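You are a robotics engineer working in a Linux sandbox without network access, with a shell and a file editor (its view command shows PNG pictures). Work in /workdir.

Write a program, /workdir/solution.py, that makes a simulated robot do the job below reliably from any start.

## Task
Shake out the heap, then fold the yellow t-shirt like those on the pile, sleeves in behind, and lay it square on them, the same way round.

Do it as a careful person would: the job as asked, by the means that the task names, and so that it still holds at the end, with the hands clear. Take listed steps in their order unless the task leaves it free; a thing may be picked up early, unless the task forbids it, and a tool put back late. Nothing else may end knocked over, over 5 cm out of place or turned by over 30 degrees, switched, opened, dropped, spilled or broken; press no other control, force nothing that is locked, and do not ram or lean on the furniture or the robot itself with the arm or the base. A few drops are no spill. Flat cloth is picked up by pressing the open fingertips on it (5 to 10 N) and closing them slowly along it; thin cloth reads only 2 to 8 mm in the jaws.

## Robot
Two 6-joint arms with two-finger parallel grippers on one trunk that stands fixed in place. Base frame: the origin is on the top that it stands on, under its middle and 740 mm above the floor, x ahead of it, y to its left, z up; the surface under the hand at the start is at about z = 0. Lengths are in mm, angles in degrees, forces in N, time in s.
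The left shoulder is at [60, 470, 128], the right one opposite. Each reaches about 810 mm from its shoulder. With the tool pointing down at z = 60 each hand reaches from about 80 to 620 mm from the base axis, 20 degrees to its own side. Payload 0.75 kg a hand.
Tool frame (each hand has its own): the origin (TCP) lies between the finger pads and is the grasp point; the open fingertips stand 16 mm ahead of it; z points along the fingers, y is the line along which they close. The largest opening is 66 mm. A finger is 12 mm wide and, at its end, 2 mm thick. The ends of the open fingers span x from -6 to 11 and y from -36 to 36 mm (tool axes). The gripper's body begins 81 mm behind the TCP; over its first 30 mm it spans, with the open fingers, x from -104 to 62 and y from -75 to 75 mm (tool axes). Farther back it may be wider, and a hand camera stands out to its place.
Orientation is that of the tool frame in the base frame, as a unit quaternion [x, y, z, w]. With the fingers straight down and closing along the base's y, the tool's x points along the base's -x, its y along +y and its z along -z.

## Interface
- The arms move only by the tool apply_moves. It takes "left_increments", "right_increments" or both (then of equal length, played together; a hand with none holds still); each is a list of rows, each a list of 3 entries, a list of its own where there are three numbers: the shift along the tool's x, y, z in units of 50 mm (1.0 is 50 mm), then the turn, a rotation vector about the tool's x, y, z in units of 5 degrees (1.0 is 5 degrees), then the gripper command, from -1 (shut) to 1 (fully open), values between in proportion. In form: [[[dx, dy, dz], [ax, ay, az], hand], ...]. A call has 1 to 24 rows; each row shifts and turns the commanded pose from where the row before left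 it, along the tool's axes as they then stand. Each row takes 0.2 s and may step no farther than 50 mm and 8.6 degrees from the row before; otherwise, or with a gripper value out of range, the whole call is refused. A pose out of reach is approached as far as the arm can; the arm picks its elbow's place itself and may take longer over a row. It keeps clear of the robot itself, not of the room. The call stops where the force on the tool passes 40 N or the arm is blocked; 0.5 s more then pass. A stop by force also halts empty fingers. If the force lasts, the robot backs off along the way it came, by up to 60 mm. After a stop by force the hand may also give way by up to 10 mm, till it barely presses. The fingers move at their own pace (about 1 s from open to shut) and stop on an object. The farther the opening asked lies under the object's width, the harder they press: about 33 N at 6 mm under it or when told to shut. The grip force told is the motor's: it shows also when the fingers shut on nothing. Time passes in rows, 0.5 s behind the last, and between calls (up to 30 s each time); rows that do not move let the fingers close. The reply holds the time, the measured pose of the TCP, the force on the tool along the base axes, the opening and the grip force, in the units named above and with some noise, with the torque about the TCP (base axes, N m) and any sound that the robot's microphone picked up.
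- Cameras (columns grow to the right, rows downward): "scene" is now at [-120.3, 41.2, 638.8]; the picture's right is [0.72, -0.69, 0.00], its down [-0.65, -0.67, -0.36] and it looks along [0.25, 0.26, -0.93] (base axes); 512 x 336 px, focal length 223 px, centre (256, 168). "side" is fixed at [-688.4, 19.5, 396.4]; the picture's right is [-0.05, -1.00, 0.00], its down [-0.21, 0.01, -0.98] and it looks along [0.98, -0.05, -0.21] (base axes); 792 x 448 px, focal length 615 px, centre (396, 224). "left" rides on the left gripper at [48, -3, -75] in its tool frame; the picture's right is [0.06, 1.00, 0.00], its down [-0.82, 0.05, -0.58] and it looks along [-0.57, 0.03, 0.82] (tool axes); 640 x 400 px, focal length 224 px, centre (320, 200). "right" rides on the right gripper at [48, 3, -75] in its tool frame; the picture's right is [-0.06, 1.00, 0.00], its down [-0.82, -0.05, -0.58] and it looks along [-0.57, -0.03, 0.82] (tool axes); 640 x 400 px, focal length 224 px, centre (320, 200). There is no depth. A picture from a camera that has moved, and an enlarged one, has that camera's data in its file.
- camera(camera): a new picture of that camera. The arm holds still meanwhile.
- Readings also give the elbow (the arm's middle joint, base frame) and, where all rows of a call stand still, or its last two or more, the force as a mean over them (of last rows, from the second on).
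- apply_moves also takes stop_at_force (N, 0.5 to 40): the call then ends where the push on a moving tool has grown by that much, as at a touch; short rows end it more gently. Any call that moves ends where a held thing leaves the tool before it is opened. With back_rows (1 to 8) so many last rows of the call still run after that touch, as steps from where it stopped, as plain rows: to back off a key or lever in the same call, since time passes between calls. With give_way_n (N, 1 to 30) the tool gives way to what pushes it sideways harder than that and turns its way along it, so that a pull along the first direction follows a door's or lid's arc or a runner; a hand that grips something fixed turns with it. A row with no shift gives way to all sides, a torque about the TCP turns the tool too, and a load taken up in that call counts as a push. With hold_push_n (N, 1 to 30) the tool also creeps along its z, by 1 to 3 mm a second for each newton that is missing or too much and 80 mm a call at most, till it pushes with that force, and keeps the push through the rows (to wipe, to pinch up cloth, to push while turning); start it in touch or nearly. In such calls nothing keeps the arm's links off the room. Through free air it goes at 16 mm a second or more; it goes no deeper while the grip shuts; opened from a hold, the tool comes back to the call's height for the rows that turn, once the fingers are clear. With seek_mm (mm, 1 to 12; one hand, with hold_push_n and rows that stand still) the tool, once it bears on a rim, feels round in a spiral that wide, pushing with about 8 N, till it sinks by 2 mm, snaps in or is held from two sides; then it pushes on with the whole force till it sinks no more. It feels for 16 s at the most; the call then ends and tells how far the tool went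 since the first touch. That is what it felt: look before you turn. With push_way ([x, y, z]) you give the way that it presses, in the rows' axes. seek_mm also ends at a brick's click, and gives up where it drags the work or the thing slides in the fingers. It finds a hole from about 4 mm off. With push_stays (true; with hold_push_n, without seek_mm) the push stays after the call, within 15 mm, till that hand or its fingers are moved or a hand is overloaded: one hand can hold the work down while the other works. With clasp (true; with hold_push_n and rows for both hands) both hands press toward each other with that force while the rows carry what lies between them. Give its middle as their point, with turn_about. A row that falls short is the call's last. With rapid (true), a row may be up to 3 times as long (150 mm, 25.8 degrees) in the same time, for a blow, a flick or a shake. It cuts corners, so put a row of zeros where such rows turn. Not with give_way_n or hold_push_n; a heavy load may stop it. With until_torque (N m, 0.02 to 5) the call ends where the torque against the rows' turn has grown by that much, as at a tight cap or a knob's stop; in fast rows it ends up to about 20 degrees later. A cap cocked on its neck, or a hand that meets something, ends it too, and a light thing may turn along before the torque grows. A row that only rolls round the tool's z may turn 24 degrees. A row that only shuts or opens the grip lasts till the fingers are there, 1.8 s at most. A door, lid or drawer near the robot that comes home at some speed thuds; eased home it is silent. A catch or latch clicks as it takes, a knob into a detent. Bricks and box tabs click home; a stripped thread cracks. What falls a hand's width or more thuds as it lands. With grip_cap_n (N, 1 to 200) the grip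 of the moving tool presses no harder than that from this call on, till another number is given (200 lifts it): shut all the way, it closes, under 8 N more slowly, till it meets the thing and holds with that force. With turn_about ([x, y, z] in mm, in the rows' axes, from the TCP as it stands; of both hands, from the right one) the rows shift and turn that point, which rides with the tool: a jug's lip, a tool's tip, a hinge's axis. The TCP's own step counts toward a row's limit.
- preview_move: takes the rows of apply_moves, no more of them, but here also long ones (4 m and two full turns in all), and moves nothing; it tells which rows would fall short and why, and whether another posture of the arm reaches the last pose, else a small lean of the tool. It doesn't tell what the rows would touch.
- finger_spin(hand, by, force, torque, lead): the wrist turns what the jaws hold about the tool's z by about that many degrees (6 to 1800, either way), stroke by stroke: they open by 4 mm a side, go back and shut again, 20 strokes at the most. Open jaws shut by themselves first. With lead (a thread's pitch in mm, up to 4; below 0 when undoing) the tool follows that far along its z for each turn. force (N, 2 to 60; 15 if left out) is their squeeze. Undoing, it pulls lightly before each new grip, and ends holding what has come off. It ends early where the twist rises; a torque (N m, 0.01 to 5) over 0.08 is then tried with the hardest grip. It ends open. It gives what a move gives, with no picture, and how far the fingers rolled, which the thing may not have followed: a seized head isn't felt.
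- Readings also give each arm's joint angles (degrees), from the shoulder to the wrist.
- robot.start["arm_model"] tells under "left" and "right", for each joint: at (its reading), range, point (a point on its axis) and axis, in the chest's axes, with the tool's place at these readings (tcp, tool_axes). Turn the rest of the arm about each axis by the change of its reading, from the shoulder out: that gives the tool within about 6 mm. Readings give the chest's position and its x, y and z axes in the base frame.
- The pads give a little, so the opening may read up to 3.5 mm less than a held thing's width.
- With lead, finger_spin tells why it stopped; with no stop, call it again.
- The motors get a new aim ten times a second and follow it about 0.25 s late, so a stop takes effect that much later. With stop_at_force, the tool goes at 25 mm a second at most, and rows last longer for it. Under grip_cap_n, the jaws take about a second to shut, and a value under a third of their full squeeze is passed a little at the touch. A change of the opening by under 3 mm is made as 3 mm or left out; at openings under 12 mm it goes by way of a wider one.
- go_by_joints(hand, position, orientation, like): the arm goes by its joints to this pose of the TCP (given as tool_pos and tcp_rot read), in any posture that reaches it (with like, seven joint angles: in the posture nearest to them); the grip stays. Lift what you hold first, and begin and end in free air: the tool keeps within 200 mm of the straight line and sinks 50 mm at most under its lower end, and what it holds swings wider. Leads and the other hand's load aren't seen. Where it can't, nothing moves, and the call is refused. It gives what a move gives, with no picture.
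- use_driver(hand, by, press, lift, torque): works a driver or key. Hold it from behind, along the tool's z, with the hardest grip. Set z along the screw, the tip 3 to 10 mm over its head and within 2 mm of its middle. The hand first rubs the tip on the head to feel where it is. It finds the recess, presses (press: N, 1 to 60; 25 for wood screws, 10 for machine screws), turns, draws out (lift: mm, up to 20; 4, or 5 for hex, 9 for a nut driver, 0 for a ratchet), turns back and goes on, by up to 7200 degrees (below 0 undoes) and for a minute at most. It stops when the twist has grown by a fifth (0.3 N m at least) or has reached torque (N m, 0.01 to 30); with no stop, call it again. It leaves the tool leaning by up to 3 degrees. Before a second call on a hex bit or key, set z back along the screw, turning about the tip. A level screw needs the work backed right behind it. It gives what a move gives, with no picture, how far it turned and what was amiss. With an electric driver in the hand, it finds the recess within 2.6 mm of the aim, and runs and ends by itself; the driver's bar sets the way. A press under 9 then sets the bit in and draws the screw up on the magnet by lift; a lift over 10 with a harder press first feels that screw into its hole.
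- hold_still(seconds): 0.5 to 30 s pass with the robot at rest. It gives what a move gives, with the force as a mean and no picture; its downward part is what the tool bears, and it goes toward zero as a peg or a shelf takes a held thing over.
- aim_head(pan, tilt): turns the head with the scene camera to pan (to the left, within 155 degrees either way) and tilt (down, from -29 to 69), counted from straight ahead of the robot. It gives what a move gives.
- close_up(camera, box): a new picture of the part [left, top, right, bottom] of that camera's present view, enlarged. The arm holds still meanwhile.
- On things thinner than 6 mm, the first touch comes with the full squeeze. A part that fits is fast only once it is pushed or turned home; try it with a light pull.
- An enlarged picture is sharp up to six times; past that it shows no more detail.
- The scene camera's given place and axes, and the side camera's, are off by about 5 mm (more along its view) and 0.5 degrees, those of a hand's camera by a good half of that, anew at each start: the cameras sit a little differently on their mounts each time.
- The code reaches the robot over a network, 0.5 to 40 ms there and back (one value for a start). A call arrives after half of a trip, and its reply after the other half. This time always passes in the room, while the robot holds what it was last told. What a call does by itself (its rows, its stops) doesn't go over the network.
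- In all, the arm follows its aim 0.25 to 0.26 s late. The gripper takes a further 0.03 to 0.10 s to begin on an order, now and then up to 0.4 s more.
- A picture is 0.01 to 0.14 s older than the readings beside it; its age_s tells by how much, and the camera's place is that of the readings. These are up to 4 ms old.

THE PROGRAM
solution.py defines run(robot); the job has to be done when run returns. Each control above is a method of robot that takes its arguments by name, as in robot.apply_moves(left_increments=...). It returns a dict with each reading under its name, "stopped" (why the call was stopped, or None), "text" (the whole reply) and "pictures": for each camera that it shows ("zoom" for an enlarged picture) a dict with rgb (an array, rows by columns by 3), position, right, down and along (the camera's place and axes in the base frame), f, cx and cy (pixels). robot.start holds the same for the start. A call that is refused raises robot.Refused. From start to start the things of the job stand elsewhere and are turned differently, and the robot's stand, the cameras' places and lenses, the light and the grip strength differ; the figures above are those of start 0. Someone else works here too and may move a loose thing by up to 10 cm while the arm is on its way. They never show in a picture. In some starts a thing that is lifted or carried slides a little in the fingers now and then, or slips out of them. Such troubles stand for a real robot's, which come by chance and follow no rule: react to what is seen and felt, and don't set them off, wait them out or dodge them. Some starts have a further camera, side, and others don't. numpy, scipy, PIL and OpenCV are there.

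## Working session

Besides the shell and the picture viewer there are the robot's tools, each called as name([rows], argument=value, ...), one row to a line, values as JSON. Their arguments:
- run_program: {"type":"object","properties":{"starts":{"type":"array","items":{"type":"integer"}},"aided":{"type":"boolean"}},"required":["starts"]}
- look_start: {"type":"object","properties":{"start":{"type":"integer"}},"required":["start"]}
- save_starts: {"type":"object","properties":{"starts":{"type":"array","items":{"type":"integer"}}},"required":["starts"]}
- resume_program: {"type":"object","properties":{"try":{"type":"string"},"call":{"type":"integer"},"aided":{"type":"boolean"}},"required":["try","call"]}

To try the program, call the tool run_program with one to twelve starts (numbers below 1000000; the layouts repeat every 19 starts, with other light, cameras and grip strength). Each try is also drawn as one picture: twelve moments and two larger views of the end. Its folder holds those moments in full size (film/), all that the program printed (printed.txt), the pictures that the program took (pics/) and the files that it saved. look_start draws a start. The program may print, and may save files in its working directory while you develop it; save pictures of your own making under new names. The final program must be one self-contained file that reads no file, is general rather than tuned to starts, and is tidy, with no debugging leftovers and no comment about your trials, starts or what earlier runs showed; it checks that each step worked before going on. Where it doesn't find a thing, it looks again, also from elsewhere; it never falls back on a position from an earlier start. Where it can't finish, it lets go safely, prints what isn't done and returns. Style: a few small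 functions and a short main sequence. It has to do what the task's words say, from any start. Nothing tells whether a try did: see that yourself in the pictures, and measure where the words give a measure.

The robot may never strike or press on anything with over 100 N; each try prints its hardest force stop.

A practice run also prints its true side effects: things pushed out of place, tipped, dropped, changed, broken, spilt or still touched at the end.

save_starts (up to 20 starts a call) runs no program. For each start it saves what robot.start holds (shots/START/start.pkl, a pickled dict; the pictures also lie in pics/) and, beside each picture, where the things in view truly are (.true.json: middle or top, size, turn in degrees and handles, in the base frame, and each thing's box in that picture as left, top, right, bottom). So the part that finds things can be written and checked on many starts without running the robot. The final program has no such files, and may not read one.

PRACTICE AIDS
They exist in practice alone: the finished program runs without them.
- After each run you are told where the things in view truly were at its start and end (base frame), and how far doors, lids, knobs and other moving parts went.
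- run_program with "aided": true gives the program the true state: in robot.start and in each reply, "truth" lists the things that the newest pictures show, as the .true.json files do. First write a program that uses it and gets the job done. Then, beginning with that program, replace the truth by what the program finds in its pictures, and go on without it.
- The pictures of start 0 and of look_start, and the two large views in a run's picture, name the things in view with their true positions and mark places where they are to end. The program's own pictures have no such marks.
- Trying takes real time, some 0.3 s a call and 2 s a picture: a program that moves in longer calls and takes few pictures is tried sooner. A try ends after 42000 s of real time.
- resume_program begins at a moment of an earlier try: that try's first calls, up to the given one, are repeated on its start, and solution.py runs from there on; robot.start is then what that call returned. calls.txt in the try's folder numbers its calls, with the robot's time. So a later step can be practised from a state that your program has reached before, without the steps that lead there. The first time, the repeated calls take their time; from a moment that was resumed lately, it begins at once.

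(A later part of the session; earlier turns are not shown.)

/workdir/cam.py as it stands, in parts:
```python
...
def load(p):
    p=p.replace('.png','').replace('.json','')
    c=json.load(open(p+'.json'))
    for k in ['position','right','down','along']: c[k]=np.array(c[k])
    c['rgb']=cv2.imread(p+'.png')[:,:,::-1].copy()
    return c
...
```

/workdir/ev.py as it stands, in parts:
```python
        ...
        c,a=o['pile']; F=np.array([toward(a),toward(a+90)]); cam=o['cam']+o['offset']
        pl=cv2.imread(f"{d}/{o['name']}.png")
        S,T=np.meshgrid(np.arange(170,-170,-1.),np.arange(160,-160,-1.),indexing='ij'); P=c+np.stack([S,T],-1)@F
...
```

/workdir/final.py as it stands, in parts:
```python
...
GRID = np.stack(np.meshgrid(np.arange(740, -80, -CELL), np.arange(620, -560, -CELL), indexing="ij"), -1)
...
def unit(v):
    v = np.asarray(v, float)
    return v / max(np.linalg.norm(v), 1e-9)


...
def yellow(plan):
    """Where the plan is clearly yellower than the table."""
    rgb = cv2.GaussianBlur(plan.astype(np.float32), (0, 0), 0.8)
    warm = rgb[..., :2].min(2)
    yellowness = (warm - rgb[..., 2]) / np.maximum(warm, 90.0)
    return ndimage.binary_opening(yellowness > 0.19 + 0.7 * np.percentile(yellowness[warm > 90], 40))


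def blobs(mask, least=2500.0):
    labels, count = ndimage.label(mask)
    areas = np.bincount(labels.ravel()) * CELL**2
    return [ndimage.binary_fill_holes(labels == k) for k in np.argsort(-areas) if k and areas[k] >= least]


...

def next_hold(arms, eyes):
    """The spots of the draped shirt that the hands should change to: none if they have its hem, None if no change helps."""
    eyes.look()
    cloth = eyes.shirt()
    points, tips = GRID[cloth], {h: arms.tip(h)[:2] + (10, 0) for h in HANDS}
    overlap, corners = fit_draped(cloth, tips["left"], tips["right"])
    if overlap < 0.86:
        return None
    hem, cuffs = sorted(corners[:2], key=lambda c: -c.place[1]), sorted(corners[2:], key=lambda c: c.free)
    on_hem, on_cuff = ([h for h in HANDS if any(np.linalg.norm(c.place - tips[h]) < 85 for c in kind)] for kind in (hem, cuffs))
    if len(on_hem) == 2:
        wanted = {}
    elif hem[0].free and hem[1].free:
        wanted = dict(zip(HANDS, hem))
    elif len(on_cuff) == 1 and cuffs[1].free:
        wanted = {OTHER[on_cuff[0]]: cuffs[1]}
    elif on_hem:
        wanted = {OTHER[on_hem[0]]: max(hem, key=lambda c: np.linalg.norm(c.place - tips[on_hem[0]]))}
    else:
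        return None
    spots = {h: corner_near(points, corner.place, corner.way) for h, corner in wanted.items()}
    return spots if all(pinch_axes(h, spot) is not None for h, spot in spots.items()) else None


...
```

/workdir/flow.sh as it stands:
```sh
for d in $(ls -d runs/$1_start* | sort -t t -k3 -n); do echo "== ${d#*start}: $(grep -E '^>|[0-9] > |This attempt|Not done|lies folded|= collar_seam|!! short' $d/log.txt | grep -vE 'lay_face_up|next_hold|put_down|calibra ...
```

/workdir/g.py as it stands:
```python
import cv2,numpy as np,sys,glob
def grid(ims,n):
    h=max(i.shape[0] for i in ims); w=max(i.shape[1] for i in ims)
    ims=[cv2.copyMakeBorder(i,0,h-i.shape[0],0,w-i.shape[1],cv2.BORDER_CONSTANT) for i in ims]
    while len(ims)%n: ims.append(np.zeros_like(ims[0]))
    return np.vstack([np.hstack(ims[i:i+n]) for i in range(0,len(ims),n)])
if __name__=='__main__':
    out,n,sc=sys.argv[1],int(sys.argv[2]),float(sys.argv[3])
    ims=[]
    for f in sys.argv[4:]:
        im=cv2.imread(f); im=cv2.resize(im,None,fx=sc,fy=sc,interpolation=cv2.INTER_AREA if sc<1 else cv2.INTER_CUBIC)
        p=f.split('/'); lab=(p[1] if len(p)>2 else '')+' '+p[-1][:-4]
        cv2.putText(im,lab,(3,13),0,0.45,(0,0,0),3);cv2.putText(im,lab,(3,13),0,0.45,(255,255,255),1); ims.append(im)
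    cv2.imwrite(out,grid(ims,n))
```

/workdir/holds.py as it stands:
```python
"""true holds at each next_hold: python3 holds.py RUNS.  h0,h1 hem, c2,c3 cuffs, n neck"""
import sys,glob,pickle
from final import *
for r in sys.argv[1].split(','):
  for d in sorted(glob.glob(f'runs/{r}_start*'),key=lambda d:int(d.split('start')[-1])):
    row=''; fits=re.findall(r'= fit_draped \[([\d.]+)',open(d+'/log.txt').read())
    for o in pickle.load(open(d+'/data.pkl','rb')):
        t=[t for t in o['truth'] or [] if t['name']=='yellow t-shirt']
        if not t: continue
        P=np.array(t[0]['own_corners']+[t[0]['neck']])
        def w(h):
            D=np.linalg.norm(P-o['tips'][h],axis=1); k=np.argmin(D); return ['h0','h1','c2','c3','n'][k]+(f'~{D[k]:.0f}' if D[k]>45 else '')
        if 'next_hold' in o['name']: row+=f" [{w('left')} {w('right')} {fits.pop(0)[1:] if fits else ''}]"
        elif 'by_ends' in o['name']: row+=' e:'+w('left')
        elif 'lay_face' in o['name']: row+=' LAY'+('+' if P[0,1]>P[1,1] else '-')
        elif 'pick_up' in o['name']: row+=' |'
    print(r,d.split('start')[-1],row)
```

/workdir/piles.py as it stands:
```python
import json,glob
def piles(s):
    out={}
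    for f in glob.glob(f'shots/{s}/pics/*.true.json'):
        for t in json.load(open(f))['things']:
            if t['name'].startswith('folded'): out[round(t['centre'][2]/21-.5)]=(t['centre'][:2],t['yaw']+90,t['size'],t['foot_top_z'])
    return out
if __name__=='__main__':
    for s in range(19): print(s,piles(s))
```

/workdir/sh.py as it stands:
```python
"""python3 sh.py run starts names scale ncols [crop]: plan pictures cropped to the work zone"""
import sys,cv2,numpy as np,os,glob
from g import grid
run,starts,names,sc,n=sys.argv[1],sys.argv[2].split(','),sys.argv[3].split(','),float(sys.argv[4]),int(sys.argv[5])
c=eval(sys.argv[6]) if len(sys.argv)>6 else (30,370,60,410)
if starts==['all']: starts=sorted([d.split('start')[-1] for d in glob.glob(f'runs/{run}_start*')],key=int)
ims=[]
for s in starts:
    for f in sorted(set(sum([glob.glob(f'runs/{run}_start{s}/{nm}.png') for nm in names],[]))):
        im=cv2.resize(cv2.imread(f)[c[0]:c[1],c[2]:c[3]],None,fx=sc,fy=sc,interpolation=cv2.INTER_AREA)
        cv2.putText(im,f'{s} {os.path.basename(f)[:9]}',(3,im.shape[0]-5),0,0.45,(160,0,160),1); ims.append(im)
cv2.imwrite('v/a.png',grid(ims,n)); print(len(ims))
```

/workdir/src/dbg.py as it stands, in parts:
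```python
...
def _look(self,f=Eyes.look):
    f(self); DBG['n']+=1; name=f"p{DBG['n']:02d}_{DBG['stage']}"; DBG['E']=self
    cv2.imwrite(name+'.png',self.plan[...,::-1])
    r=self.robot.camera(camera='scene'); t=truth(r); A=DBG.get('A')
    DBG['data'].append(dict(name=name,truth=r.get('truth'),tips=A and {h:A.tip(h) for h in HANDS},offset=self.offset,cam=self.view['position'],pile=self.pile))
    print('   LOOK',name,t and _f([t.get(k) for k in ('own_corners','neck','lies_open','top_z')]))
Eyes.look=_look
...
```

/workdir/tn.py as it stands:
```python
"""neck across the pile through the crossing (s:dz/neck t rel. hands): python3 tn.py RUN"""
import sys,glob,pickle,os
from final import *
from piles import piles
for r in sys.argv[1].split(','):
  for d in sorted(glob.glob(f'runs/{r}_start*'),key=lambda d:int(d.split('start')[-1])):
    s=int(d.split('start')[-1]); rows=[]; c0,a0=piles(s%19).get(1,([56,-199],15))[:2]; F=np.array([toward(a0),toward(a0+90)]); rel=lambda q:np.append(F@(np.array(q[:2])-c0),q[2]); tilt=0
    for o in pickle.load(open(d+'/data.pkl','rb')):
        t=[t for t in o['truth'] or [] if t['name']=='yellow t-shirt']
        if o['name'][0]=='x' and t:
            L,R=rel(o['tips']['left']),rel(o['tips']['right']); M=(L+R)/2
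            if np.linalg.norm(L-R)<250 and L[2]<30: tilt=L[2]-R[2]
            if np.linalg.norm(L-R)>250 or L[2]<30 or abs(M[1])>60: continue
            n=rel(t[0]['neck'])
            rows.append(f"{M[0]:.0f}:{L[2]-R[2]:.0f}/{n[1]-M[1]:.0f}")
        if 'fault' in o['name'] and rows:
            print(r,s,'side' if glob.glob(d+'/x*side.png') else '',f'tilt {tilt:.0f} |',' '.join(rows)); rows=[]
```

run_program(starts=[112,113,114,115,116,117,118,119,120,121,122,128], aided=true)

```text
start 112: the program ran to its end; ended at 263 s after 182 calls; force stops 0; side effects: class tee is still touched; picture: runs/035_start112/film.png
truly, at the start (base frame, mm): yellow t-shirt middle [129.0, 112.0, 36.0], its own corners (two of the hem, then the upper outer ends) [[56.0, 116.0, 3.0], [141.0, 133.0, 20.0], [145.0, 11.0, 1.0], [75.0, 189.0, 1.0]], the middle of its top edge [221.0, 64.0, 3.0], 17% lying open; folded yellow t-shirt middle [188.0, -246.0, 31.0], turned -62.0 degrees; folded yellow t-shirt middle [188.0, -244.0, 10.0], turned -62.0 degrees
truly, at the end (base frame, mm): yellow t-shirt middle [364.0, -40.0, 68.0], its own corners (two of the hem, then the upper outer ends) [[396.0, 40.0, 2.0], [432.0, -47.0, 5.0], [333.0, 27.0, 37.0], [391.0, -89.0, 18.0]], the middle of its top edge [420.0, 35.0, 2.0], 16% lying open; folded yellow t-shirt middle [188.0, -246.0, 31.0], turned -62.0 degrees; folded yellow t-shirt middle [188.0, -244.0, 10.0], turned -62.0 degrees
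G['limit']: raise TimeUp()
                                        ^^^^^^^^^^^^^^
<run_path>.TimeUp

start 113: the program ran to its end; ended at 261 s after 172 calls; force stops 0; side effects: class tee is still touched; picture: runs/035_start113/film.png
truly, at the start (base frame, mm): yellow t-shirt middle [121.0, 148.0, 36.0], its own corners (two of the hem, then the upper outer ends) [[194.0, 144.0, 3.0], [109.0, 127.0, 20.0], [105.0, 249.0, 1.0], [175.0, 71.0, 1.0]], the middle of its top edge [29.0, 196.0, 3.0], 17% lying open; folded yellow t-shirt middle [248.0, -218.0, 31.0], turned -100.0 degrees; folded yellow t-shirt middle [258.0, -222.0, 10.0], turned -103.0 degrees
truly, at the end (base frame, mm): yellow t-shirt middle [595.0, 147.0, 280.0], its own corners (two of the hem, then the upper outer ends) [[606.0, 281.0, 483.0], [595.0, -30.0, 483.0], [555.0, -53.0, 128.0], [559.0, 316.0, 147.0]], the middle of its top edge [556.0, 160.0, 62.0], 16% lying open
G['limit']: raise TimeUp()
                                        ^^^^^^^^^^^^^^
<run_path>.TimeUp

start 114: the program ran to its end; ended at 260 s after 171 calls; force stops 0; side effects: class tee is still touched; picture: runs/035_start114/film.png
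truly, at the start (base frame, mm): yellow t-shirt middle [129.0, 162.0, 36.0], its own corners (two of the hem, then the upper outer ends) [[56.0, 166.0, 3.0], [141.0, 183.0, 20.0], [145.0, 61.0, 1.0], [75.0, 239.0, 1.0]], the middle of its top edge [221.0, 114.0, 3.0], 17% lying open; folded yellow t-shirt middle [76.0, -247.0, 31.0], turned -95.0 degrees; folded yellow t-shirt middle [85.0, -249.0, 10.0], turned -97.0 degrees
truly, at the end (base frame, mm): yellow t-shirt middle [584.0, 166.0, 309.0], its own corners (two of the hem, then the upper outer ends) [[566.0, 269.0, 491.0], [565.0, -34.0, 490.0], [569.0, -27.0, 123.0], [527.0, 306.0, 226.0]], the middle of its top edge [622.0, 221.0, 101.0], 15% lying open
G['limit']: raise TimeUp()
                                        ^^^^^^^^^^^^^^
<run_path>.TimeUp

start 115: the program ran to its end; ended at 262 s after 173 calls; force stops 0; side effects: class tee is still touched; picture: runs/035_start115/film.png
truly, at the start (base frame, mm): yellow t-shirt middle [79.0, 212.0, 36.0], its own corners (two of the hem, then the upper outer ends) [[6.0, 216.0, 3.0], [91.0, 233.0, 20.0], [95.0, 111.0, 1.0], [25.0, 289.0, 1.0]], the middle of its top edge [171.0, 164.0, 3.0], 17% lying open; folded yellow t-shirt middle [97.0, -203.0, 31.0], turned -73.0 degrees; folded yellow t-shirt middle [106.0, -190.0, 10.0], turned -76.0 degrees
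truly, at the end (base frame, mm): yellow t-shirt middle [636.0, 126.0, 294.0], its own corners (two of the hem, then the upper outer ends) [[590.0, 268.0, 491.0], [609.0, -60.0, 493.0], [638.0, -67.0, 135.0], [602.0, 279.0, 164.0]], the middle of its top edge [656.0, 142.0, 71.0], 19% lying open
G['limit']: raise TimeUp()
                                        ^^^^^^^^^^^^^^
<run_path>.TimeUp

start 116: the program ran to its end; ended at 261 s after 234 calls; force stops 0; side effects: class tee is still touched; picture: runs/035_start116/film.png
truly, at the start (base frame, mm): yellow t-shirt middle [129.0, 162.0, 36.0], its own corners (two of the hem, then the upper outer ends) [[56.0, 166.0, 3.0], [141.0, 183.0, 20.0], [145.0, 61.0, 1.0], [75.0, 239.0, 1.0]], the middle of its top edge [221.0, 114.0, 3.0], 17% lying open; folded yellow t-shirt middle [236.0, -209.0, 31.0], turned -103.0 degrees; folded yellow t-shirt middle [246.0, -212.0, 10.0], turned -105.0 degrees
truly, at the end (base frame, mm): yellow t-shirt middle [344.0, 237.0, 19.0], its own corners (two of the hem, then the upper outer ends) [[323.0, 133.0, 6.0], [171.0, 112.0, 2.0], [276.0, 112.0, 6.0], [532.0, 375.0, 1.0]], the middle of its top edge [392.0, 280.0, 23.0], 30% lying open; folded yellow t-shirt middle [246.0, -212.0, 10.0], turned -105.0 degrees; folded yellow t-shirt middle [236.0, -209.0, 31.0], turned -103.0 degrees
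G['limit']: raise TimeUp()
                                        ^^^^^^^^^^^^^^
<run_path>.TimeUp

start 117: the program ran to its end; ended at 152 s after 154 calls; force stops 0; side effects: none; picture: runs/035_start117/film.png
truly, at the start (base frame, mm): yellow t-shirt middle [129.0, 162.0, 36.0], its own corners (two of the hem, then the upper outer ends) [[56.0, 166.0, 3.0], [141.0, 183.0, 20.0], [145.0, 61.0, 1.0], [75.0, 239.0, 1.0]], the middle of its top edge [221.0, 114.0, 3.0], 17% lying open; folded yellow t-shirt middle [105.0, -199.0, 31.0], turned -101.0 degrees; folded yellow t-shirt middle [114.0, -203.0, 10.0], turned -103.0 degrees
truly, at the end (base frame, mm): yellow t-shirt middle [93.0, -199.0, 53.0], its own corners (two of the hem, then the upper outer ends) [[220.0, -134.0, 50.0], [190.0, -301.0, 49.0], [155.0, -172.0, 51.0], [139.0, -213.0, 46.0]], the middle of its top edge [214.0, -227.0, 41.0], 29% lying open; folded yellow t-shirt middle [114.0, -203.0, 10.0], turned -103.0 degrees; folded yellow t-shirt middle [96.0, -190.0, 31.0], turned -96.0 degrees

start 118: the program ran to its end; ended at 264 s after 240 calls; force stops 0; side effects: none; picture: runs/035_start118/film.png
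truly, at the start (base frame, mm): yellow t-shirt middle [121.0, 148.0, 36.0], its own corners (two of the hem, then the upper outer ends) [[194.0, 144.0, 3.0], [109.0, 127.0, 20.0], [105.0, 249.0, 1.0], [175.0, 71.0, 1.0]], the middle of its top edge [29.0, 196.0, 3.0], 17% lying open; folded yellow t-shirt middle [161.0, -214.0, 31.0], turned -104.0 degrees; folded yellow t-shirt middle [171.0, -216.0, 10.0], turned -107.0 degrees
truly, at the end (base frame, mm): yellow t-shirt middle [404.0, 94.0, 7.0], its own corners (two of the hem, then the upper outer ends) [[141.0, 132.0, 2.0], [163.0, 47.0, 2.0], [538.0, 132.0, 7.0], [511.0, 26.0, 1.0]], the middle of its top edge [621.0, 104.0, 2.0], 53% lying open; folded yellow t-shirt middle [161.0, -214.0, 31.0], turned -104.0 degrees; folded yellow t-shirt middle [171.0, -216.0, 10.0], turned -107.0 degrees
G['limit']: raise TimeUp()
                                        ^^^^^^^^^^^^^^
<run_path>.TimeUp

start 119: the program ran to its end; ended at 208 s after 191 calls; force stops 0; side effects: none; picture: runs/035_start119/film.png
truly, at the start (base frame, mm): yellow t-shirt middle [129.0, 162.0, 36.0], its own corners (two of the hem, then the upper outer ends) [[56.0, 166.0, 3.0], [141.0, 183.0, 20.0], [145.0, 61.0, 1.0], [75.0, 239.0, 1.0]], the middle of its top edge [221.0, 114.0, 3.0], 17% lying open; folded yellow t-shirt middle [178.0, -237.0, 31.0], turned -83.0 degrees; folded yellow t-shirt middle [190.0, -228.0, 10.0], turned -86.0 degrees
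truly, at the end (base frame, mm): yellow t-shirt middle [182.0, -245.0, 52.0], its own corners (two of the hem, then the upper outer ends) [[291.0, -190.0, 49.0], [288.0, -309.0, 46.0], [259.0, -219.0, 49.0], [219.0, -297.0, 51.0]], the middle of its top edge [306.0, -211.0, 38.0], 29% lying open; folded yellow t-shirt middle [178.0, -237.0, 31.0], turned -83.0 degrees; folded yellow t-shirt middle [190.0, -228.0, 10.0], turned -86.0 degrees

start 120: the program ran to its end; ended at 169 s after 160 calls; force stops 0; side effects: none; picture: runs/035_start120/film.png
truly, at the start (base frame, mm): yellow t-shirt middle [121.0, 148.0, 36.0], its own corners (two of the hem, then the upper outer ends) [[194.0, 144.0, 3.0], [109.0, 127.0, 20.0], [105.0, 249.0, 1.0], [175.0, 71.0, 1.0]], the middle of its top edge [29.0, 196.0, 3.0], 17% lying open; folded yellow t-shirt middle [124.0, -218.0, 31.0], turned -101.0 degrees; folded yellow t-shirt middle [133.0, -222.0, 10.0], turned -103.0 degrees
truly, at the end (base frame, mm): yellow t-shirt middle [112.0, -228.0, 54.0], its own corners (two of the hem, then the upper outer ends) [[218.0, -177.0, 49.0], [212.0, -316.0, 51.0], [175.0, -215.0, 51.0], [136.0, -292.0, 52.0]], the middle of its top edge [237.0, -249.0, 44.0], 29% lying open; folded yellow t-shirt middle [123.0, -218.0, 31.0], turned -101.0 degrees; folded yellow t-shirt middle [133.0, -222.0, 10.0], turned -103.0 degrees

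start 121: the program ran to its end; ended at 260 s after 225 calls; force stops 0; side effects: class tee is still touched; picture: runs/035_start121/film.png
truly, at the start (base frame, mm): yellow t-shirt middle [121.0, 148.0, 36.0], its own corners (two of the hem, then the upper outer ends) [[194.0, 144.0, 3.0], [109.0, 127.0, 20.0], [105.0, 249.0, 1.0], [175.0, 71.0, 1.0]], the middle of its top edge [29.0, 196.0, 3.0], 17% lying open; folded yellow t-shirt middle [134.0, -231.0, 31.0], turned -116.0 degrees; folded yellow t-shirt middle [144.0, -226.0, 10.0], turned -118.0 degrees
truly, at the end (base frame, mm): yellow t-shirt middle [121.0, -238.0, 54.0], its own corners (two of the hem, then the upper outer ends) [[246.0, -232.0, 53.0], [156.0, -352.0, 48.0], [201.0, -279.0, 48.0], [163.0, -239.0, 46.0]], the middle of its top edge [234.0, -269.0, 54.0], 29% lying open; folded yellow t-shirt middle [134.0, -231.0, 31.0], turned -116.0 degrees; folded yellow t-shirt middle [144.0, -226.0, 10.0], turned -118.0 degrees
G['limit']: raise TimeUp()
                                        ^^^^^^^^^^^^^^
<run_path>.TimeUp

start 122: the program ran to its end; ended at 265 s after 230 calls; force stops 0; side effects: class tee is still touched; picture: runs/035_start122/film.png
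truly, at the start (base frame, mm): yellow t-shirt middle [121.0, 148.0, 36.0], its own corners (two of the hem, then the upper outer ends) [[194.0, 144.0, 3.0], [109.0, 127.0, 20.0], [105.0, 249.0, 1.0], [175.0, 71.0, 1.0]], the middle of its top edge [29.0, 196.0, 3.0], 17% lying open; folded yellow t-shirt middle [179.0, -234.0, 31.0], turned -79.0 degrees; folded yellow t-shirt middle [190.0, -221.0, 10.0], turned -81.0 degrees
truly, at the end (base frame, mm): yellow t-shirt middle [238.0, 153.0, 297.0], its own corners (two of the hem, then the upper outer ends) [[255.0, 143.0, 157.0], [273.0, 337.0, 351.0], [286.0, 328.0, 345.0], [203.0, -149.0, 340.0]], the middle of its top edge [245.0, 112.0, 222.0], 19% lying open; folded yellow t-shirt middle [180.0, -233.0, 31.0], turned -79.0 degrees; folded yellow t-shirt middle [191.0, -221.0, 10.0], turned -82.0 degrees
G['limit']: raise TimeUp()
                                        ^^^^^^^^^^^^^^
<run_path>.TimeUp

start 128: the program ran to its end; ended at 263 s after 241 calls; force stops 0; side effects: class tee is still touched; picture: runs/035_start128/film.png
truly, at the start (base frame, mm): yellow t-shirt middle [121.0, 148.0, 36.0], its own corners (two of the hem, then the upper outer ends) [[194.0, 144.0, 3.0], [109.0, 127.0, 20.0], [105.0, 249.0, 1.0], [175.0, 71.0, 1.0]], the middle of its top edge [29.0, 196.0, 3.0], 17% lying open; folded yellow t-shirt middle [208.0, -207.0, 31.0], turned -90.0 degrees; folded yellow t-shirt middle [217.0, -204.0, 10.0], turned -92.0 degrees
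truly, at the end (base frame, mm): yellow t-shirt middle [489.0, 137.0, 9.0], its own corners (two of the hem, then the upper outer ends) [[372.0, 185.0, 15.0], [613.0, 430.0, 7.0], [294.0, 247.0, 1.0], [591.0, -134.0, 34.0]], the middle of its top edge [378.0, -15.0, 2.0], 63% lying open; folded yellow t-shirt middle [217.0, -204.0, 10.0], turned -92.0 degrees; folded yellow t-shirt middle [208.0, -207.0, 31.0], turned -90.0 degrees
G['limit']: raise TimeUp()
                                        ^^^^^^^^^^^^^^
<run_path>.TimeUp
```

```bash
cd /workdir; sh flow.sh 035; python3 ev.py 035; python3 tn.py 035; python3 lays.py 035
```

```text
== 112: pick_up@9 ends@18 drape@69 ends@88 drape@102 LAY@118 ends@140 drape@156 drape@171 LAY@188 LAY@214 U@232 X@246 
== 113: pick_up@8 ends@17 drape@49 ends@68 drape@82 drape@98 LAY@114 LAY@134 ends@157 drape@173 drape@188 ends@207 drape@222 drape@238 LAY@254 
== 114: pick_up@8 ends@17 drape@48 LAY@64 LAY@85 ends@109 drape@124 ends@141 drape@156 drape@171 LAY@186 ends@208 drape@223 drape@238 LAY@254 
== 115: pick_up@8 ends@18 drape@50 drape@67 ends@86 drape@101 ends@119 drape@134 drape@148 LAY@164 ends@185 drape@200 drape@215 LAY@231 LAY@253 
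== 116: pick_up@7 ends@16 drape@48 LAY@63 LAY@85 U@103 X@117 !! the shirt stands out beyond the pile's edges. take_back@152 pick_up@173 ends@179 drape@211 LAY@227 ends@248 
== 117: pick_up@8 ends@16 drape@48 LAY@63 LAY@85 U@102 X@116   = collar_seam [(118,-6) 0.05] The shirt lies folded on the pile. 
== 118: pick_up@8 ends@17 drape@48 LAY@64 LAY@86 U@103 X@118 !! the shirt stands out beyond the pile's edges. take_back@153 pick_up@176 ends@181 drape@212 LAY@229 U@244 X@259 
== 119: pick_up@8 ends@17 drape@49 ends@66 drape@81 drape@95 LAY@111 LAY@133 U@151 X@173   = collar_seam [(136,8) 0.03] The shirt lies folded on the pile. 
== 120: pick_up@8 ends@17 drape@49 drape@64 LAY@80 LAY@102 U@119 X@133   = collar_seam [(114,-10) 0.03] The shirt lies folded on the pile. 
== 121: pick_up@7 ends@16 drape@48 drape@63 LAY@78 LAY@98 ends@121 drape@135 drape@150 LAY@159 LAY@182 U@200 X@216   = collar_seam [(132,24) 0.04] !! the collar does not show in the middle. take_back@254 
== 122: pick_up@7 ends@17 drape@47 ends@65 drape@79 drape@94 LAY@109 LAY@130 U@147 X@160   = collar_seam [(110,42) 0.02] !! the collar does not show in the middle. take_back@196 pick_up@218 ends@226 drape@258 
== 128: pick_up@7 ends@16 drape@48 LAY@62 LAY@84 U@102 X@115 !! the shirt stands out beyond the pile's edges. take_back@149 pick_up@170 ends@184 drape@216 ends@235 drape@250 
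035 116 seen [ 2. -4.] moved (array([0., 0.]), 0.0) NR,FR,FL,NL [-107. -101.] [  93. -116.] [107. 120.] [-113.   96.] neck [141.  -3.] 52.0 hem [62. 48.] [73.  7.] top 90.0 ctr [-11.  11.]
035 117 seen [1. 1.] moved (array([-11.,   7.]), 5.0) NR,FR,FL,NL [-115.  -90.] [ 105. -106.] [ 89. 111.] [-118.   91.] neck [112.  -7.] 41.0 hem [100.  86.] [103. -84.] top 88.0 ctr [-12.  -2.]
035 118 seen [-2. -3.] moved (array([0., 0.]), 0.0) NR,FR,FL,NL [-124. -104.] [  82. -137.] [ 93. 117.] [-109.   93.] neck [121.  -8.] 42.0 hem [112.  72.] [ 87. -84.] top 81.0 ctr [-9. -9.]
035 119 seen [ 5. -4.] moved (array([0., 0.]), 0.0) NR,FR,FL,NL [-108. -104.] [ 115. -117.] [121. 102.] [-101.   92.] neck [130.  10.] 38.0 hem [118.  33.] [100. -85.] top 79.0 ctr [ 3. -8.]
035 120 seen [-6. -0.] moved (array([-1., -0.]), 0.0) NR,FR,FL,NL [-115. -109.] [ 106. -116.] [108.  80.] [-116.   80.] neck [117.  -9.] 44.0 hem [84. 58.] [105. -79.] top 82.0 ctr [-10. -12.]
035 121 seen [ -6. -16.] moved (array([0., 0.]), 0.0) NR,FR,FL,NL [-130.  -97.] [ 109. -126.] [ 95. 112.] [-114.   88.] neck [113.  25.] 46.0 hem [101.  50.] [ 73. -99.] top 78.0 ctr [-11. -12.]
035 122 seen [-2.  1.] moved (array([0., 0.]), 0.0) NR,FR,FL,NL [-120.  -98.] [  98. -116.] [111.  99.] [-118.  103.] neck [107.  45.] 48.0 hem [95. 70.] [ 85. -92.] top 84.0 ctr [-14.   1.]
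035 128 seen [-2. -2.] moved (array([0., 0.]), 0.0) NR,FR,FL,NL [-118.  -99.] [  89. -132.] [ 85. 111.] [-115.   94.] neck [108.  -1.] 43.0 hem [94. 54.] [103. -93.] top 85.0 ctr [-14.  -8.]
035 116 side tilt 6 | 170:3/56 149:-25/-5 128:3/-19 103:5/-17 72:-0/-21 44:18/3 21:17/7 -2:7/4 -25:6/7 -42:-9/6 -60:18/6 -75:10/2 -88:-16/-1 -96:2/-1
035 117 side tilt 0 | 175:-8/37 151:-13/-5 131:-19/-41 106:-15/-36 78:-2/-20 47:-3/-17 24:4/-5 2:-5/-5 -19:-12/-4 -37:-23/-4 -56:-4/-6 -73:0/-7 -83:3/-7 -92:3/-5
035 118 side tilt 5 | 169:2/57 145:-11/-1 127:-12/-18 101:-7/-18 73:2/-13 43:7/-3 18:0/-3 -4:11/-2 -26:6/2 -42:-1/-2 -62:-16/-1 -77:-2/-7 -87:2/-8 -97:7/-8
035 119 side tilt 1 | 176:-6/69 152:-16/7 135:-7/-12 108:-9/-17 80:-6/-12 51:4/2 26:3/2 6:2/5 -19:2/10 -36:0/11 -56:-5/11 -71:1/15 -88:4/19
035 120 side tilt -1 | 169:-10/46 146:-22/-14 126:-8/-23 101:-2/-18 72:-9/-23 45:-3/-20 19:2/-15 -3:-1/-10 -24:-8/-11 -42:0/-10 -60:-29/-11 -79:-1/-6 -96:2/-7
035 121 side tilt -2 | 164:-17/85 145:-38/42 126:-3/32 101:-1/34 71:2/34 43:-2/31 17:1/35 -4:-4/34 -26:2/33 -45:-7/34 -63:-25/32 -80:1/34 -98:-4/34
035 122 side tilt -2 | 172:-1/64 151:-9/22 141:-17/16 123:-5/22 98:-4/25 70:-4/25 43:4/34 18:2/36 -5:-1/38 -28:-0/41 -46:-4/42 -62:1/41 -81:-5/41 -99:3/45
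035 128 side tilt 0 | 172:-0/57 147:-25/-3 126:0/-10 102:-4/-12 69:-4/-12 46:1/-7 19:2/1 -1:2/3 -25:-7/4 -43:1/2 -60:3/3 -78:-2/2 -88:-13/0 -98:-1/2
035 112 p13 a=  6 w 348-357 L=470 sl -235,201 col   8 res 2.2 ink 0.72 print   3 true   6 open 0.92
035 112 p14 a=  4 w 354-361 L=470 sl -232,212 col  -2 res 2.0 ink 0.73 print   0 true  -2 open 0.93 | strip w 196,198,189,182,176 print   0 neck  11 top 25
035 113 p09 a=  8 w 330-337 L=444 sl -227,190 col   2 res 2.8 ink 0.60 print  -5 true   1 open 0.86
035 113 p10 a=  6 w 317-327 L=435 sl -218,182 col   6 res 2.7 ink 0.57 print   5 true  10 open 0.82
035 114 p06 a=  7 w 313-345 L=445 sl -231,182 col  26 res 5.7 ink 0.52 print  31 true  42 open 0.78
035 114 p07 a=  5 w 316-335 L=431 sl -224,173 col  30 res 3.3 ink 0.50 print  22 true  31 open 0.77
035 115 p16 a=  1 w 328-344 L=462 sl -219,191 col  12 res 1.8 ink 0.70 print   7 true   5 open 0.88
035 116 p06 a= -3 w 339-353 L=465 sl -213,228 col   2 res 2.0 ink 0.67 print   3 true   4 open 0.91
035 116 p07 a=  0 w 344-356 L=474 sl -218,214 col   0 res 2.0 ink 0.70 print   0 true  -1 open 0.93 | strip w 184,196,195,195,187 print   0 neck -16 top 33
035 117 p06 a= -0 w 336-346 L=470 sl -219,217 col   0 res 2.0 ink 0.75 print   4 true   0 open 0.91
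035 117 p07 a= -3 w 337-351 L=463 sl -219,225 col   2 res 2.1 ink 0.70 print   4 true   0 open 0.93 | strip w 202,204,198,196,192 print  -0 neck  -6 top 28
035 118 p06 a=  2 w 331-343 L=471 sl -211,201 col  10 res 2.0 ink 0.73 print   7 true  11 open 0.88
035 118 p07 a=  3 w 328-345 L=476 sl -213,209 col  -2 res 2.2 ink 0.73 print   9 true  -1 open 0.88 | strip w 204,208,210,206,206 print  13 neck  10 top 24
035 118 p16 a=  2 w 345-350 L=475 sl -224,208 col   2 res 2.0 ink 0.73 print   6 true  -1 open 0.91 | strip w 200,214,214,212,204 print  13 neck   8 top 28
035 119 p09 a= -1 w 344-348 L=480 sl -219,227 col  -2 res 1.8 ink 0.67 print   1 true  -3 open 0.94
035 119 p10 a= -2 w 340-349 L=462 sl -217,224 col   0 res 1.5 ink 0.65 print   4 true   5 open 0.91 | strip w 212,198,196,192,194 print   4 neck   1 top 25
035 120 p07 a=  3 w 343-350 L=475 sl -220,210 col  -2 res 2.2 ink 0.75 print   3 true   0 open 0.91
035 120 p08 a=  1 w 342-350 L=470 sl -219,216 col  -4 res 2.6 ink 0.67 print   2 true  -1 open 0.91 | strip w 202,204,200,198,192 print   7 neck  -1 top 25
035 121 p07 a=  6 w 314-352 L=462 sl -216,224 col  18 res 5.3 ink 0.53 print  29 true  43 open 0.79
035 121 p08 a=  8 w 327-343 L=469 sl -203,174 col  26 res 3.9 ink 0.67 print  20 true  27 open 0.78
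035 121 p12 a= -1 w 336-342 L=478 sl -252,205 col  -4 res 2.3 ink 0.68 print   8 true  -7 open 0.87
035 121 p13 a= -0 w 328-346 L=486 sl -201,205 col   2 res 2.8 ink 0.72 print   5 true   1 open 0.86 | strip w 208,210,208,204,204 print  11 neck  13 top 27
035 122 p09 a=  3 w 347-355 L=471 sl -224,216 col  -6 res 2.4 ink 0.57 print  -0 true  -1 open 0.91
035 122 p10 a=  4 w 343-355 L=464 sl -243,219 col -14 res 2.3 ink 0.57 print  -4 true -11 open 0.90 | strip w 210,213,213,209,203 print  12 neck  16 top 34
035 128 p06 a=  0 w 328-346 L=470 sl -229,214 col  -2 res 2.2 ink 0.73 print  -1 true   1 open 0.89
035 128 p07 a=  2 w 344-357 L=471 sl -223,215 col   0 res 2.9 ink 0.75 print  -1 true  -0 open 0.92 | strip w 206,202,194,190,186 print   1 neck   2 top 32
```

View /workdir/v/a.png

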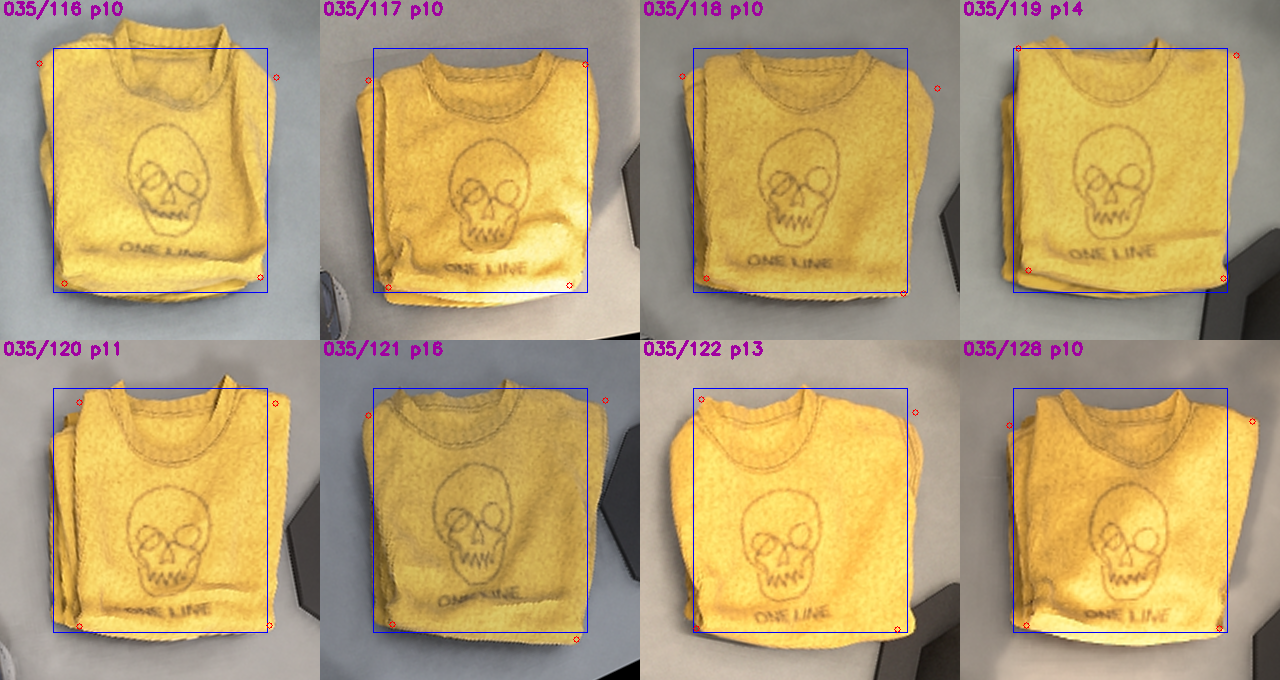

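```bash
cd /workdir && python3 holds.py 035; python3 sh.py 035 112,113,114,115,121 'p*lay_face*' 0.72 5; cp v/a.png v/b.png
```

```text
035 112  | e:h1~138 e:c3 e:h1~53 [h1 n~49 .79] e:c2 [c2 c3 .97] LAY- e:c3 [c3 h1 .96] [c3 c2 .95] LAY+ LAY+
035 113  | e:h1~90 e:c3 [c3 h1 .76] e:h0 [h0 c2 .96] [c3 c2 .89] LAY+ LAY+ e:c3 [c3 h1 .86] [c2 h1 .80] e:c3 [c3 h1 .94] [c3 c2 .94]
035 114  | e:h1~103 e:c3 [c3 c2 .93] LAY+ LAY+ e:c3~92 [c3~97 h1 .81] e:c2 [c2 h0 .91] [c2 c3 .90] LAY- e:c3 [c3 h1 .95] [c3 c2 .93]
035 115  | e:h1~108 e:n [n h0 .91] [h1 h0 .85] e:n [n h1 .66] e:c2 [c2 h0 .91] [c2 c3 .91] LAY- e:c3 [c3 h1 .94] [c3 c2 .91] LAY+
035 116  | e:h1~128 e:c3 [c3 c2 .93] LAY+ LAY+ | e:c3~214 e:c2 [c2 c3 .95] LAY- e:c3
035 117  | e:h1~120 e:c3 [c3 c2 .97] LAY+ LAY+
035 118  | e:h1~130 e:c3 [c3 c2 .93] LAY+ LAY+ | e:c2~125 e:c3 [c3 c2 .98] LAY+
035 119  | e:h1~118 e:c3 [c3 h1 .69] e:h0 [h0 c2 .92] [c3 c2 .97] LAY+ LAY+
035 120  | e:n~135 e:c3 [c3 h1 .94] [c3 c2 .95] LAY+ LAY+
035 121  | e:h1~144 e:c3 [c3 h1 .94] [c3 c2 .94] LAY+ LAY+ e:c3~108 [c3~112 h1 .87] [h0 h1 .91] LAY+ LAY+
035 122  | e:h1~89 e:c3~92 [c3~89 h1 .81] e:h0 [h0 c2 .92] [c3 c2 .93] LAY+ LAY+ | e:c3~120 e:c2
035 128  | e:h1~129 e:c3 [c3 c2 .95] LAY+ LAY+ | | e:h0 e:c2~62 [c2~56 h0 .65] e:h1 [h1 c3 .97]
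14
```

View /workdir/v/b.png

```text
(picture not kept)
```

```bash
cd /workdir; cat > hem.py <<'E'
"""hem pinches against the lay that followed: python3 hem.py RUNS"""
import sys,glob,pickle
from final import *
from g import grid
rows=[]
for r in sys.argv[1].split(','):
  for d in sorted(glob.glob(f'runs/{r}_start*'),key=lambda d:int(d.split('start')[-1])):
    D=pickle.load(open(d+'/data.pkl','rb')); log=open(d+'/log.txt').read(); T=lambda o:[t for t in o['truth'] or [] if t['name']=='yellow t-shirt']
    for o,n in zip(D,D[1:]):
        if not('next_hold' in o['name'] and 'lay_face' in n['name'] and T(o) and T(n)): continue
        seg=log[log.index(o['name']):log.index(n['name'])]; m=re.search(r'= next_hold {l:\[\(([^)]*)\).*r:\[\(([^)]*)\)',seg)
        if not m: continue
        w=re.findall(r'w=([\d.]+)',seg[:seg.index('> lay_out')])[-2:]; pl=cv2.imread(f"{d}/{o['name']}.png"); P=GRID[blobs(yellow(pl[...,::-1]))[0]]
        C=np.array(T(o)[0]['own_corners'][:2])[:,:2]; row=f"{r}/{d.split('start')[-1]:3} {T(n)[0]['lies_open']:.2f}"
        for k in (1,2):
            sp=np.array(eval(m[k])); way=unit([-1,3-2*k]); c=P[np.argmax(P@way-.3*np.linalg.norm(P-sp-25*way,axis=1))]
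            row+=f" d{np.linalg.norm(C-sp,axis=1).min():.0f} {(np.linalg.norm(P-c,axis=1)<40).sum()*4/math.pi/1600*360:.0f}deg w{w[k-1]}"
        u,v=((GRID[0,0]-np.array(eval(m[1])))/2).astype(int); im=cv2.resize(pl[u-70:u+30,v-30:v+190],None,fx=1.5,fy=1.5); cv2.putText(im,row[:12],(3,145),0,.45,(160,0,160),1)
        rows.append((T(n)[0]['lies_open'],row,im))
rows.sort(key=lambda r:r[0])
for a,b in zip(rows[:len(rows)//2],rows[len(rows)//2:]): print(a[1],' | ',b[1])
cv2.imwrite('v/a.png',grid([r[2] for r in rows[:12]+rows[-4:]],4))
E
python3 hem.py 027,033,034,035
```

```text
Traceback (most recent call last):
  File "/workdir/hem.py", line 13, in <module>
    w=re.findall(r'w=([\d.]+)',seg[:seg.index('> lay_out')])[-2:]; pl=cv2.imread(f"{d}/{o['name']}.png"); P=GRID[blobs(yellow(pl[...,::-1]))[0]]
                                    ~~~~~~~~~^^^^^^^^^^^^^
ValueError: substring not found
```

View /workdir/v/a.png

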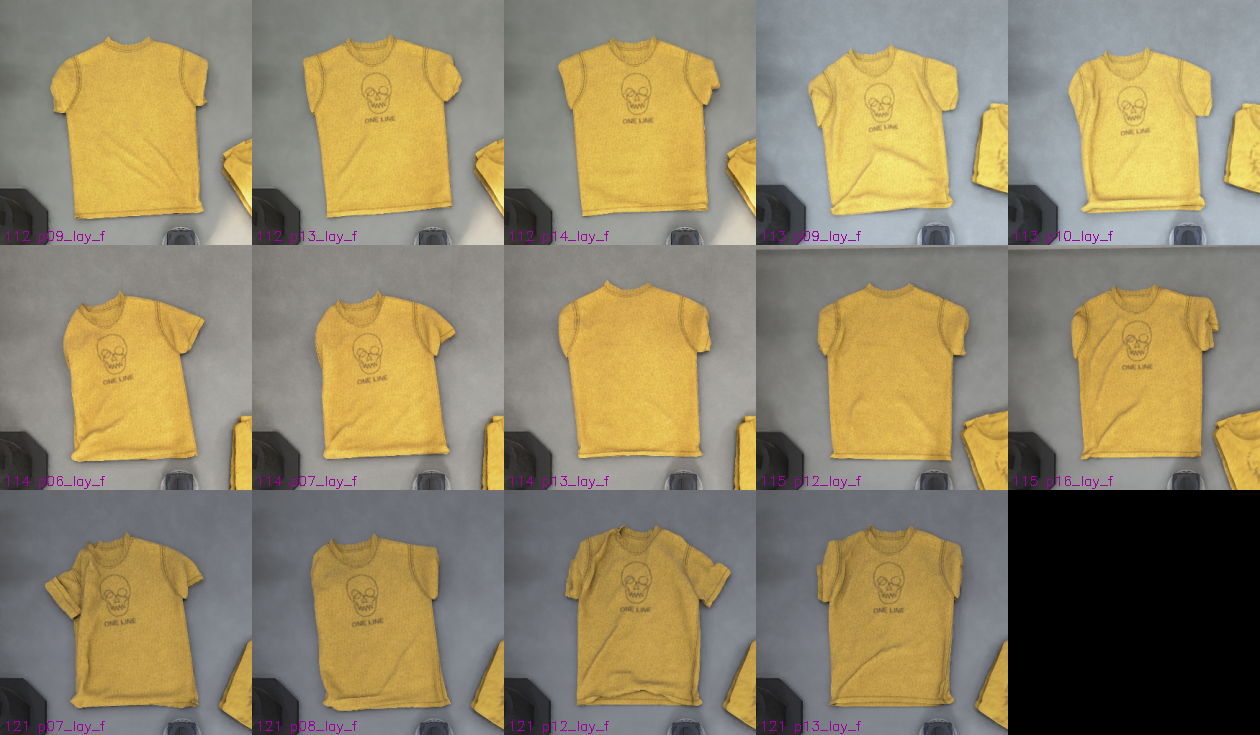

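```bash
cd /workdir && sed -i "s/        if not m: continue/        if not m or '> lay_out' not in seg: continue/" hem.py && python3 hem.py 027,033,034,035
```

```text
034/107 0.78 d26 152deg w5.0 d6 104deg w1.7  |  034/103 0.91 d6 132deg w6.3 d12 108deg w2.7
035/114 0.78 d22 138deg w4.4 d7 118deg w2.8  |  034/105 0.91 d16 103deg w2.8 d12 111deg w2.6
035/121 0.79 d29 140deg w4.3 d1 125deg w3.2  |  034/107 0.91 d13 113deg w3.8 d14 117deg w1.9
033/93  0.80 d3 140deg w4.6 d7 100deg w2.7  |  035/115 0.91 d7 106deg w3.9 d21 105deg w2.5
034/102 0.80 d14 136deg w6.5 d18 98deg w3.5  |  035/116 0.91 d14 107deg w2.8 d15 107deg w3.0
034/109 0.82 d13 142deg w5.0 d10 110deg w1.7  |  035/116 0.91 d14 123deg w2.8 d17 111deg w2.3
033/93  0.83 d16 130deg w6.3 d17 103deg w1.8  |  035/117 0.91 d14 105deg w6.1 d5 104deg w1.8
034/101 0.83 d10 121deg w3.8 d17 119deg w3.1  |  035/118 0.91 d10 103deg w3.8 d13 107deg w2.3
035/113 0.86 d15 119deg w4.4 d21 105deg w3.1  |  035/120 0.91 d9 110deg w3.2 d6 103deg w2.9
034/100 0.88 d10 136deg w3.8 d22 119deg w2.9  |  035/122 0.91 d14 122deg w3.9 d11 111deg w3.9
035/115 0.88 d13 109deg w5.0 d21 105deg w1.7  |  033/41  0.92 d13 105deg w5.9 d14 102deg w3.1
035/118 0.88 d10 140deg w4.3 d13 121deg w2.6  |  033/47  0.92 d13 111deg w3.4 d14 104deg w1.8
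033/47  0.89 d15 109deg w3.9 d7 113deg w1.3  |  033/53  0.92 d15 102deg w4.0 d9 115deg w2.0
035/128 0.89 d14 115deg w3.8 d10 117deg w1.9  |  034/100 0.92 d22 106deg w2.9 d20 101deg w2.9
033/39  0.90 d9 114deg w5.7 d12 108deg w1.8  |  034/109 0.92 d16 107deg w2.6 d15 95deg w2.8
033/50  0.90 d15 111deg w1.5 d1 109deg w1.9  |  034/110 0.92 d13 114deg w2.3 d15 106deg w3.4
033/93  0.90 d13 107deg w2.5 d19 115deg w3.9  |  034/111 0.92 d11 106deg w2.7 d4 100deg w1.5
034/104 0.90 d7 117deg w2.8 d4 107deg w1.6  |  035/112 0.92 d7 110deg w2.2 d12 104deg w2.4
034/108 0.90 d11 130deg w2.6 d16 106deg w4.3  |  033/38  0.93 d13 104deg w4.2 d7 107deg w2.0
034/110 0.90 d6 112deg w2.7 d16 102deg w1.5  |  033/45  0.93 d14 93deg w3.1 d11 109deg w2.6
035/114 0.90 d4 119deg w3.8 d19 107deg w2.8  |  033/47  0.93 d14 114deg w2.9 d13 112deg w1.8
033/45  0.91 d16 104deg w3.1 d4 102deg w2.2  |  034/105 0.93 d14 107deg w3.2 d9 112deg w3.6
033/52  0.91 d7 109deg w3.5 d9 102deg w1.8  |  034/106 0.93 d13 110deg w2.8 d9 110deg w1.8
033/56  0.91 d8 114deg w2.7 d8 123deg w2.6  |  033/42  0.94 d13 102deg w2.3 d9 119deg w2.3
033/59  0.91 d16 116deg w4.1 d3 106deg w3.1  |  035/112 0.94 d11 111deg w1.8 d14 105deg w2.4
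034/101 0.91 d16 111deg w3.1 d17 127deg w3.8  |  035/119 0.94 d17 95deg w2.4 d16 111deg w2.2
```

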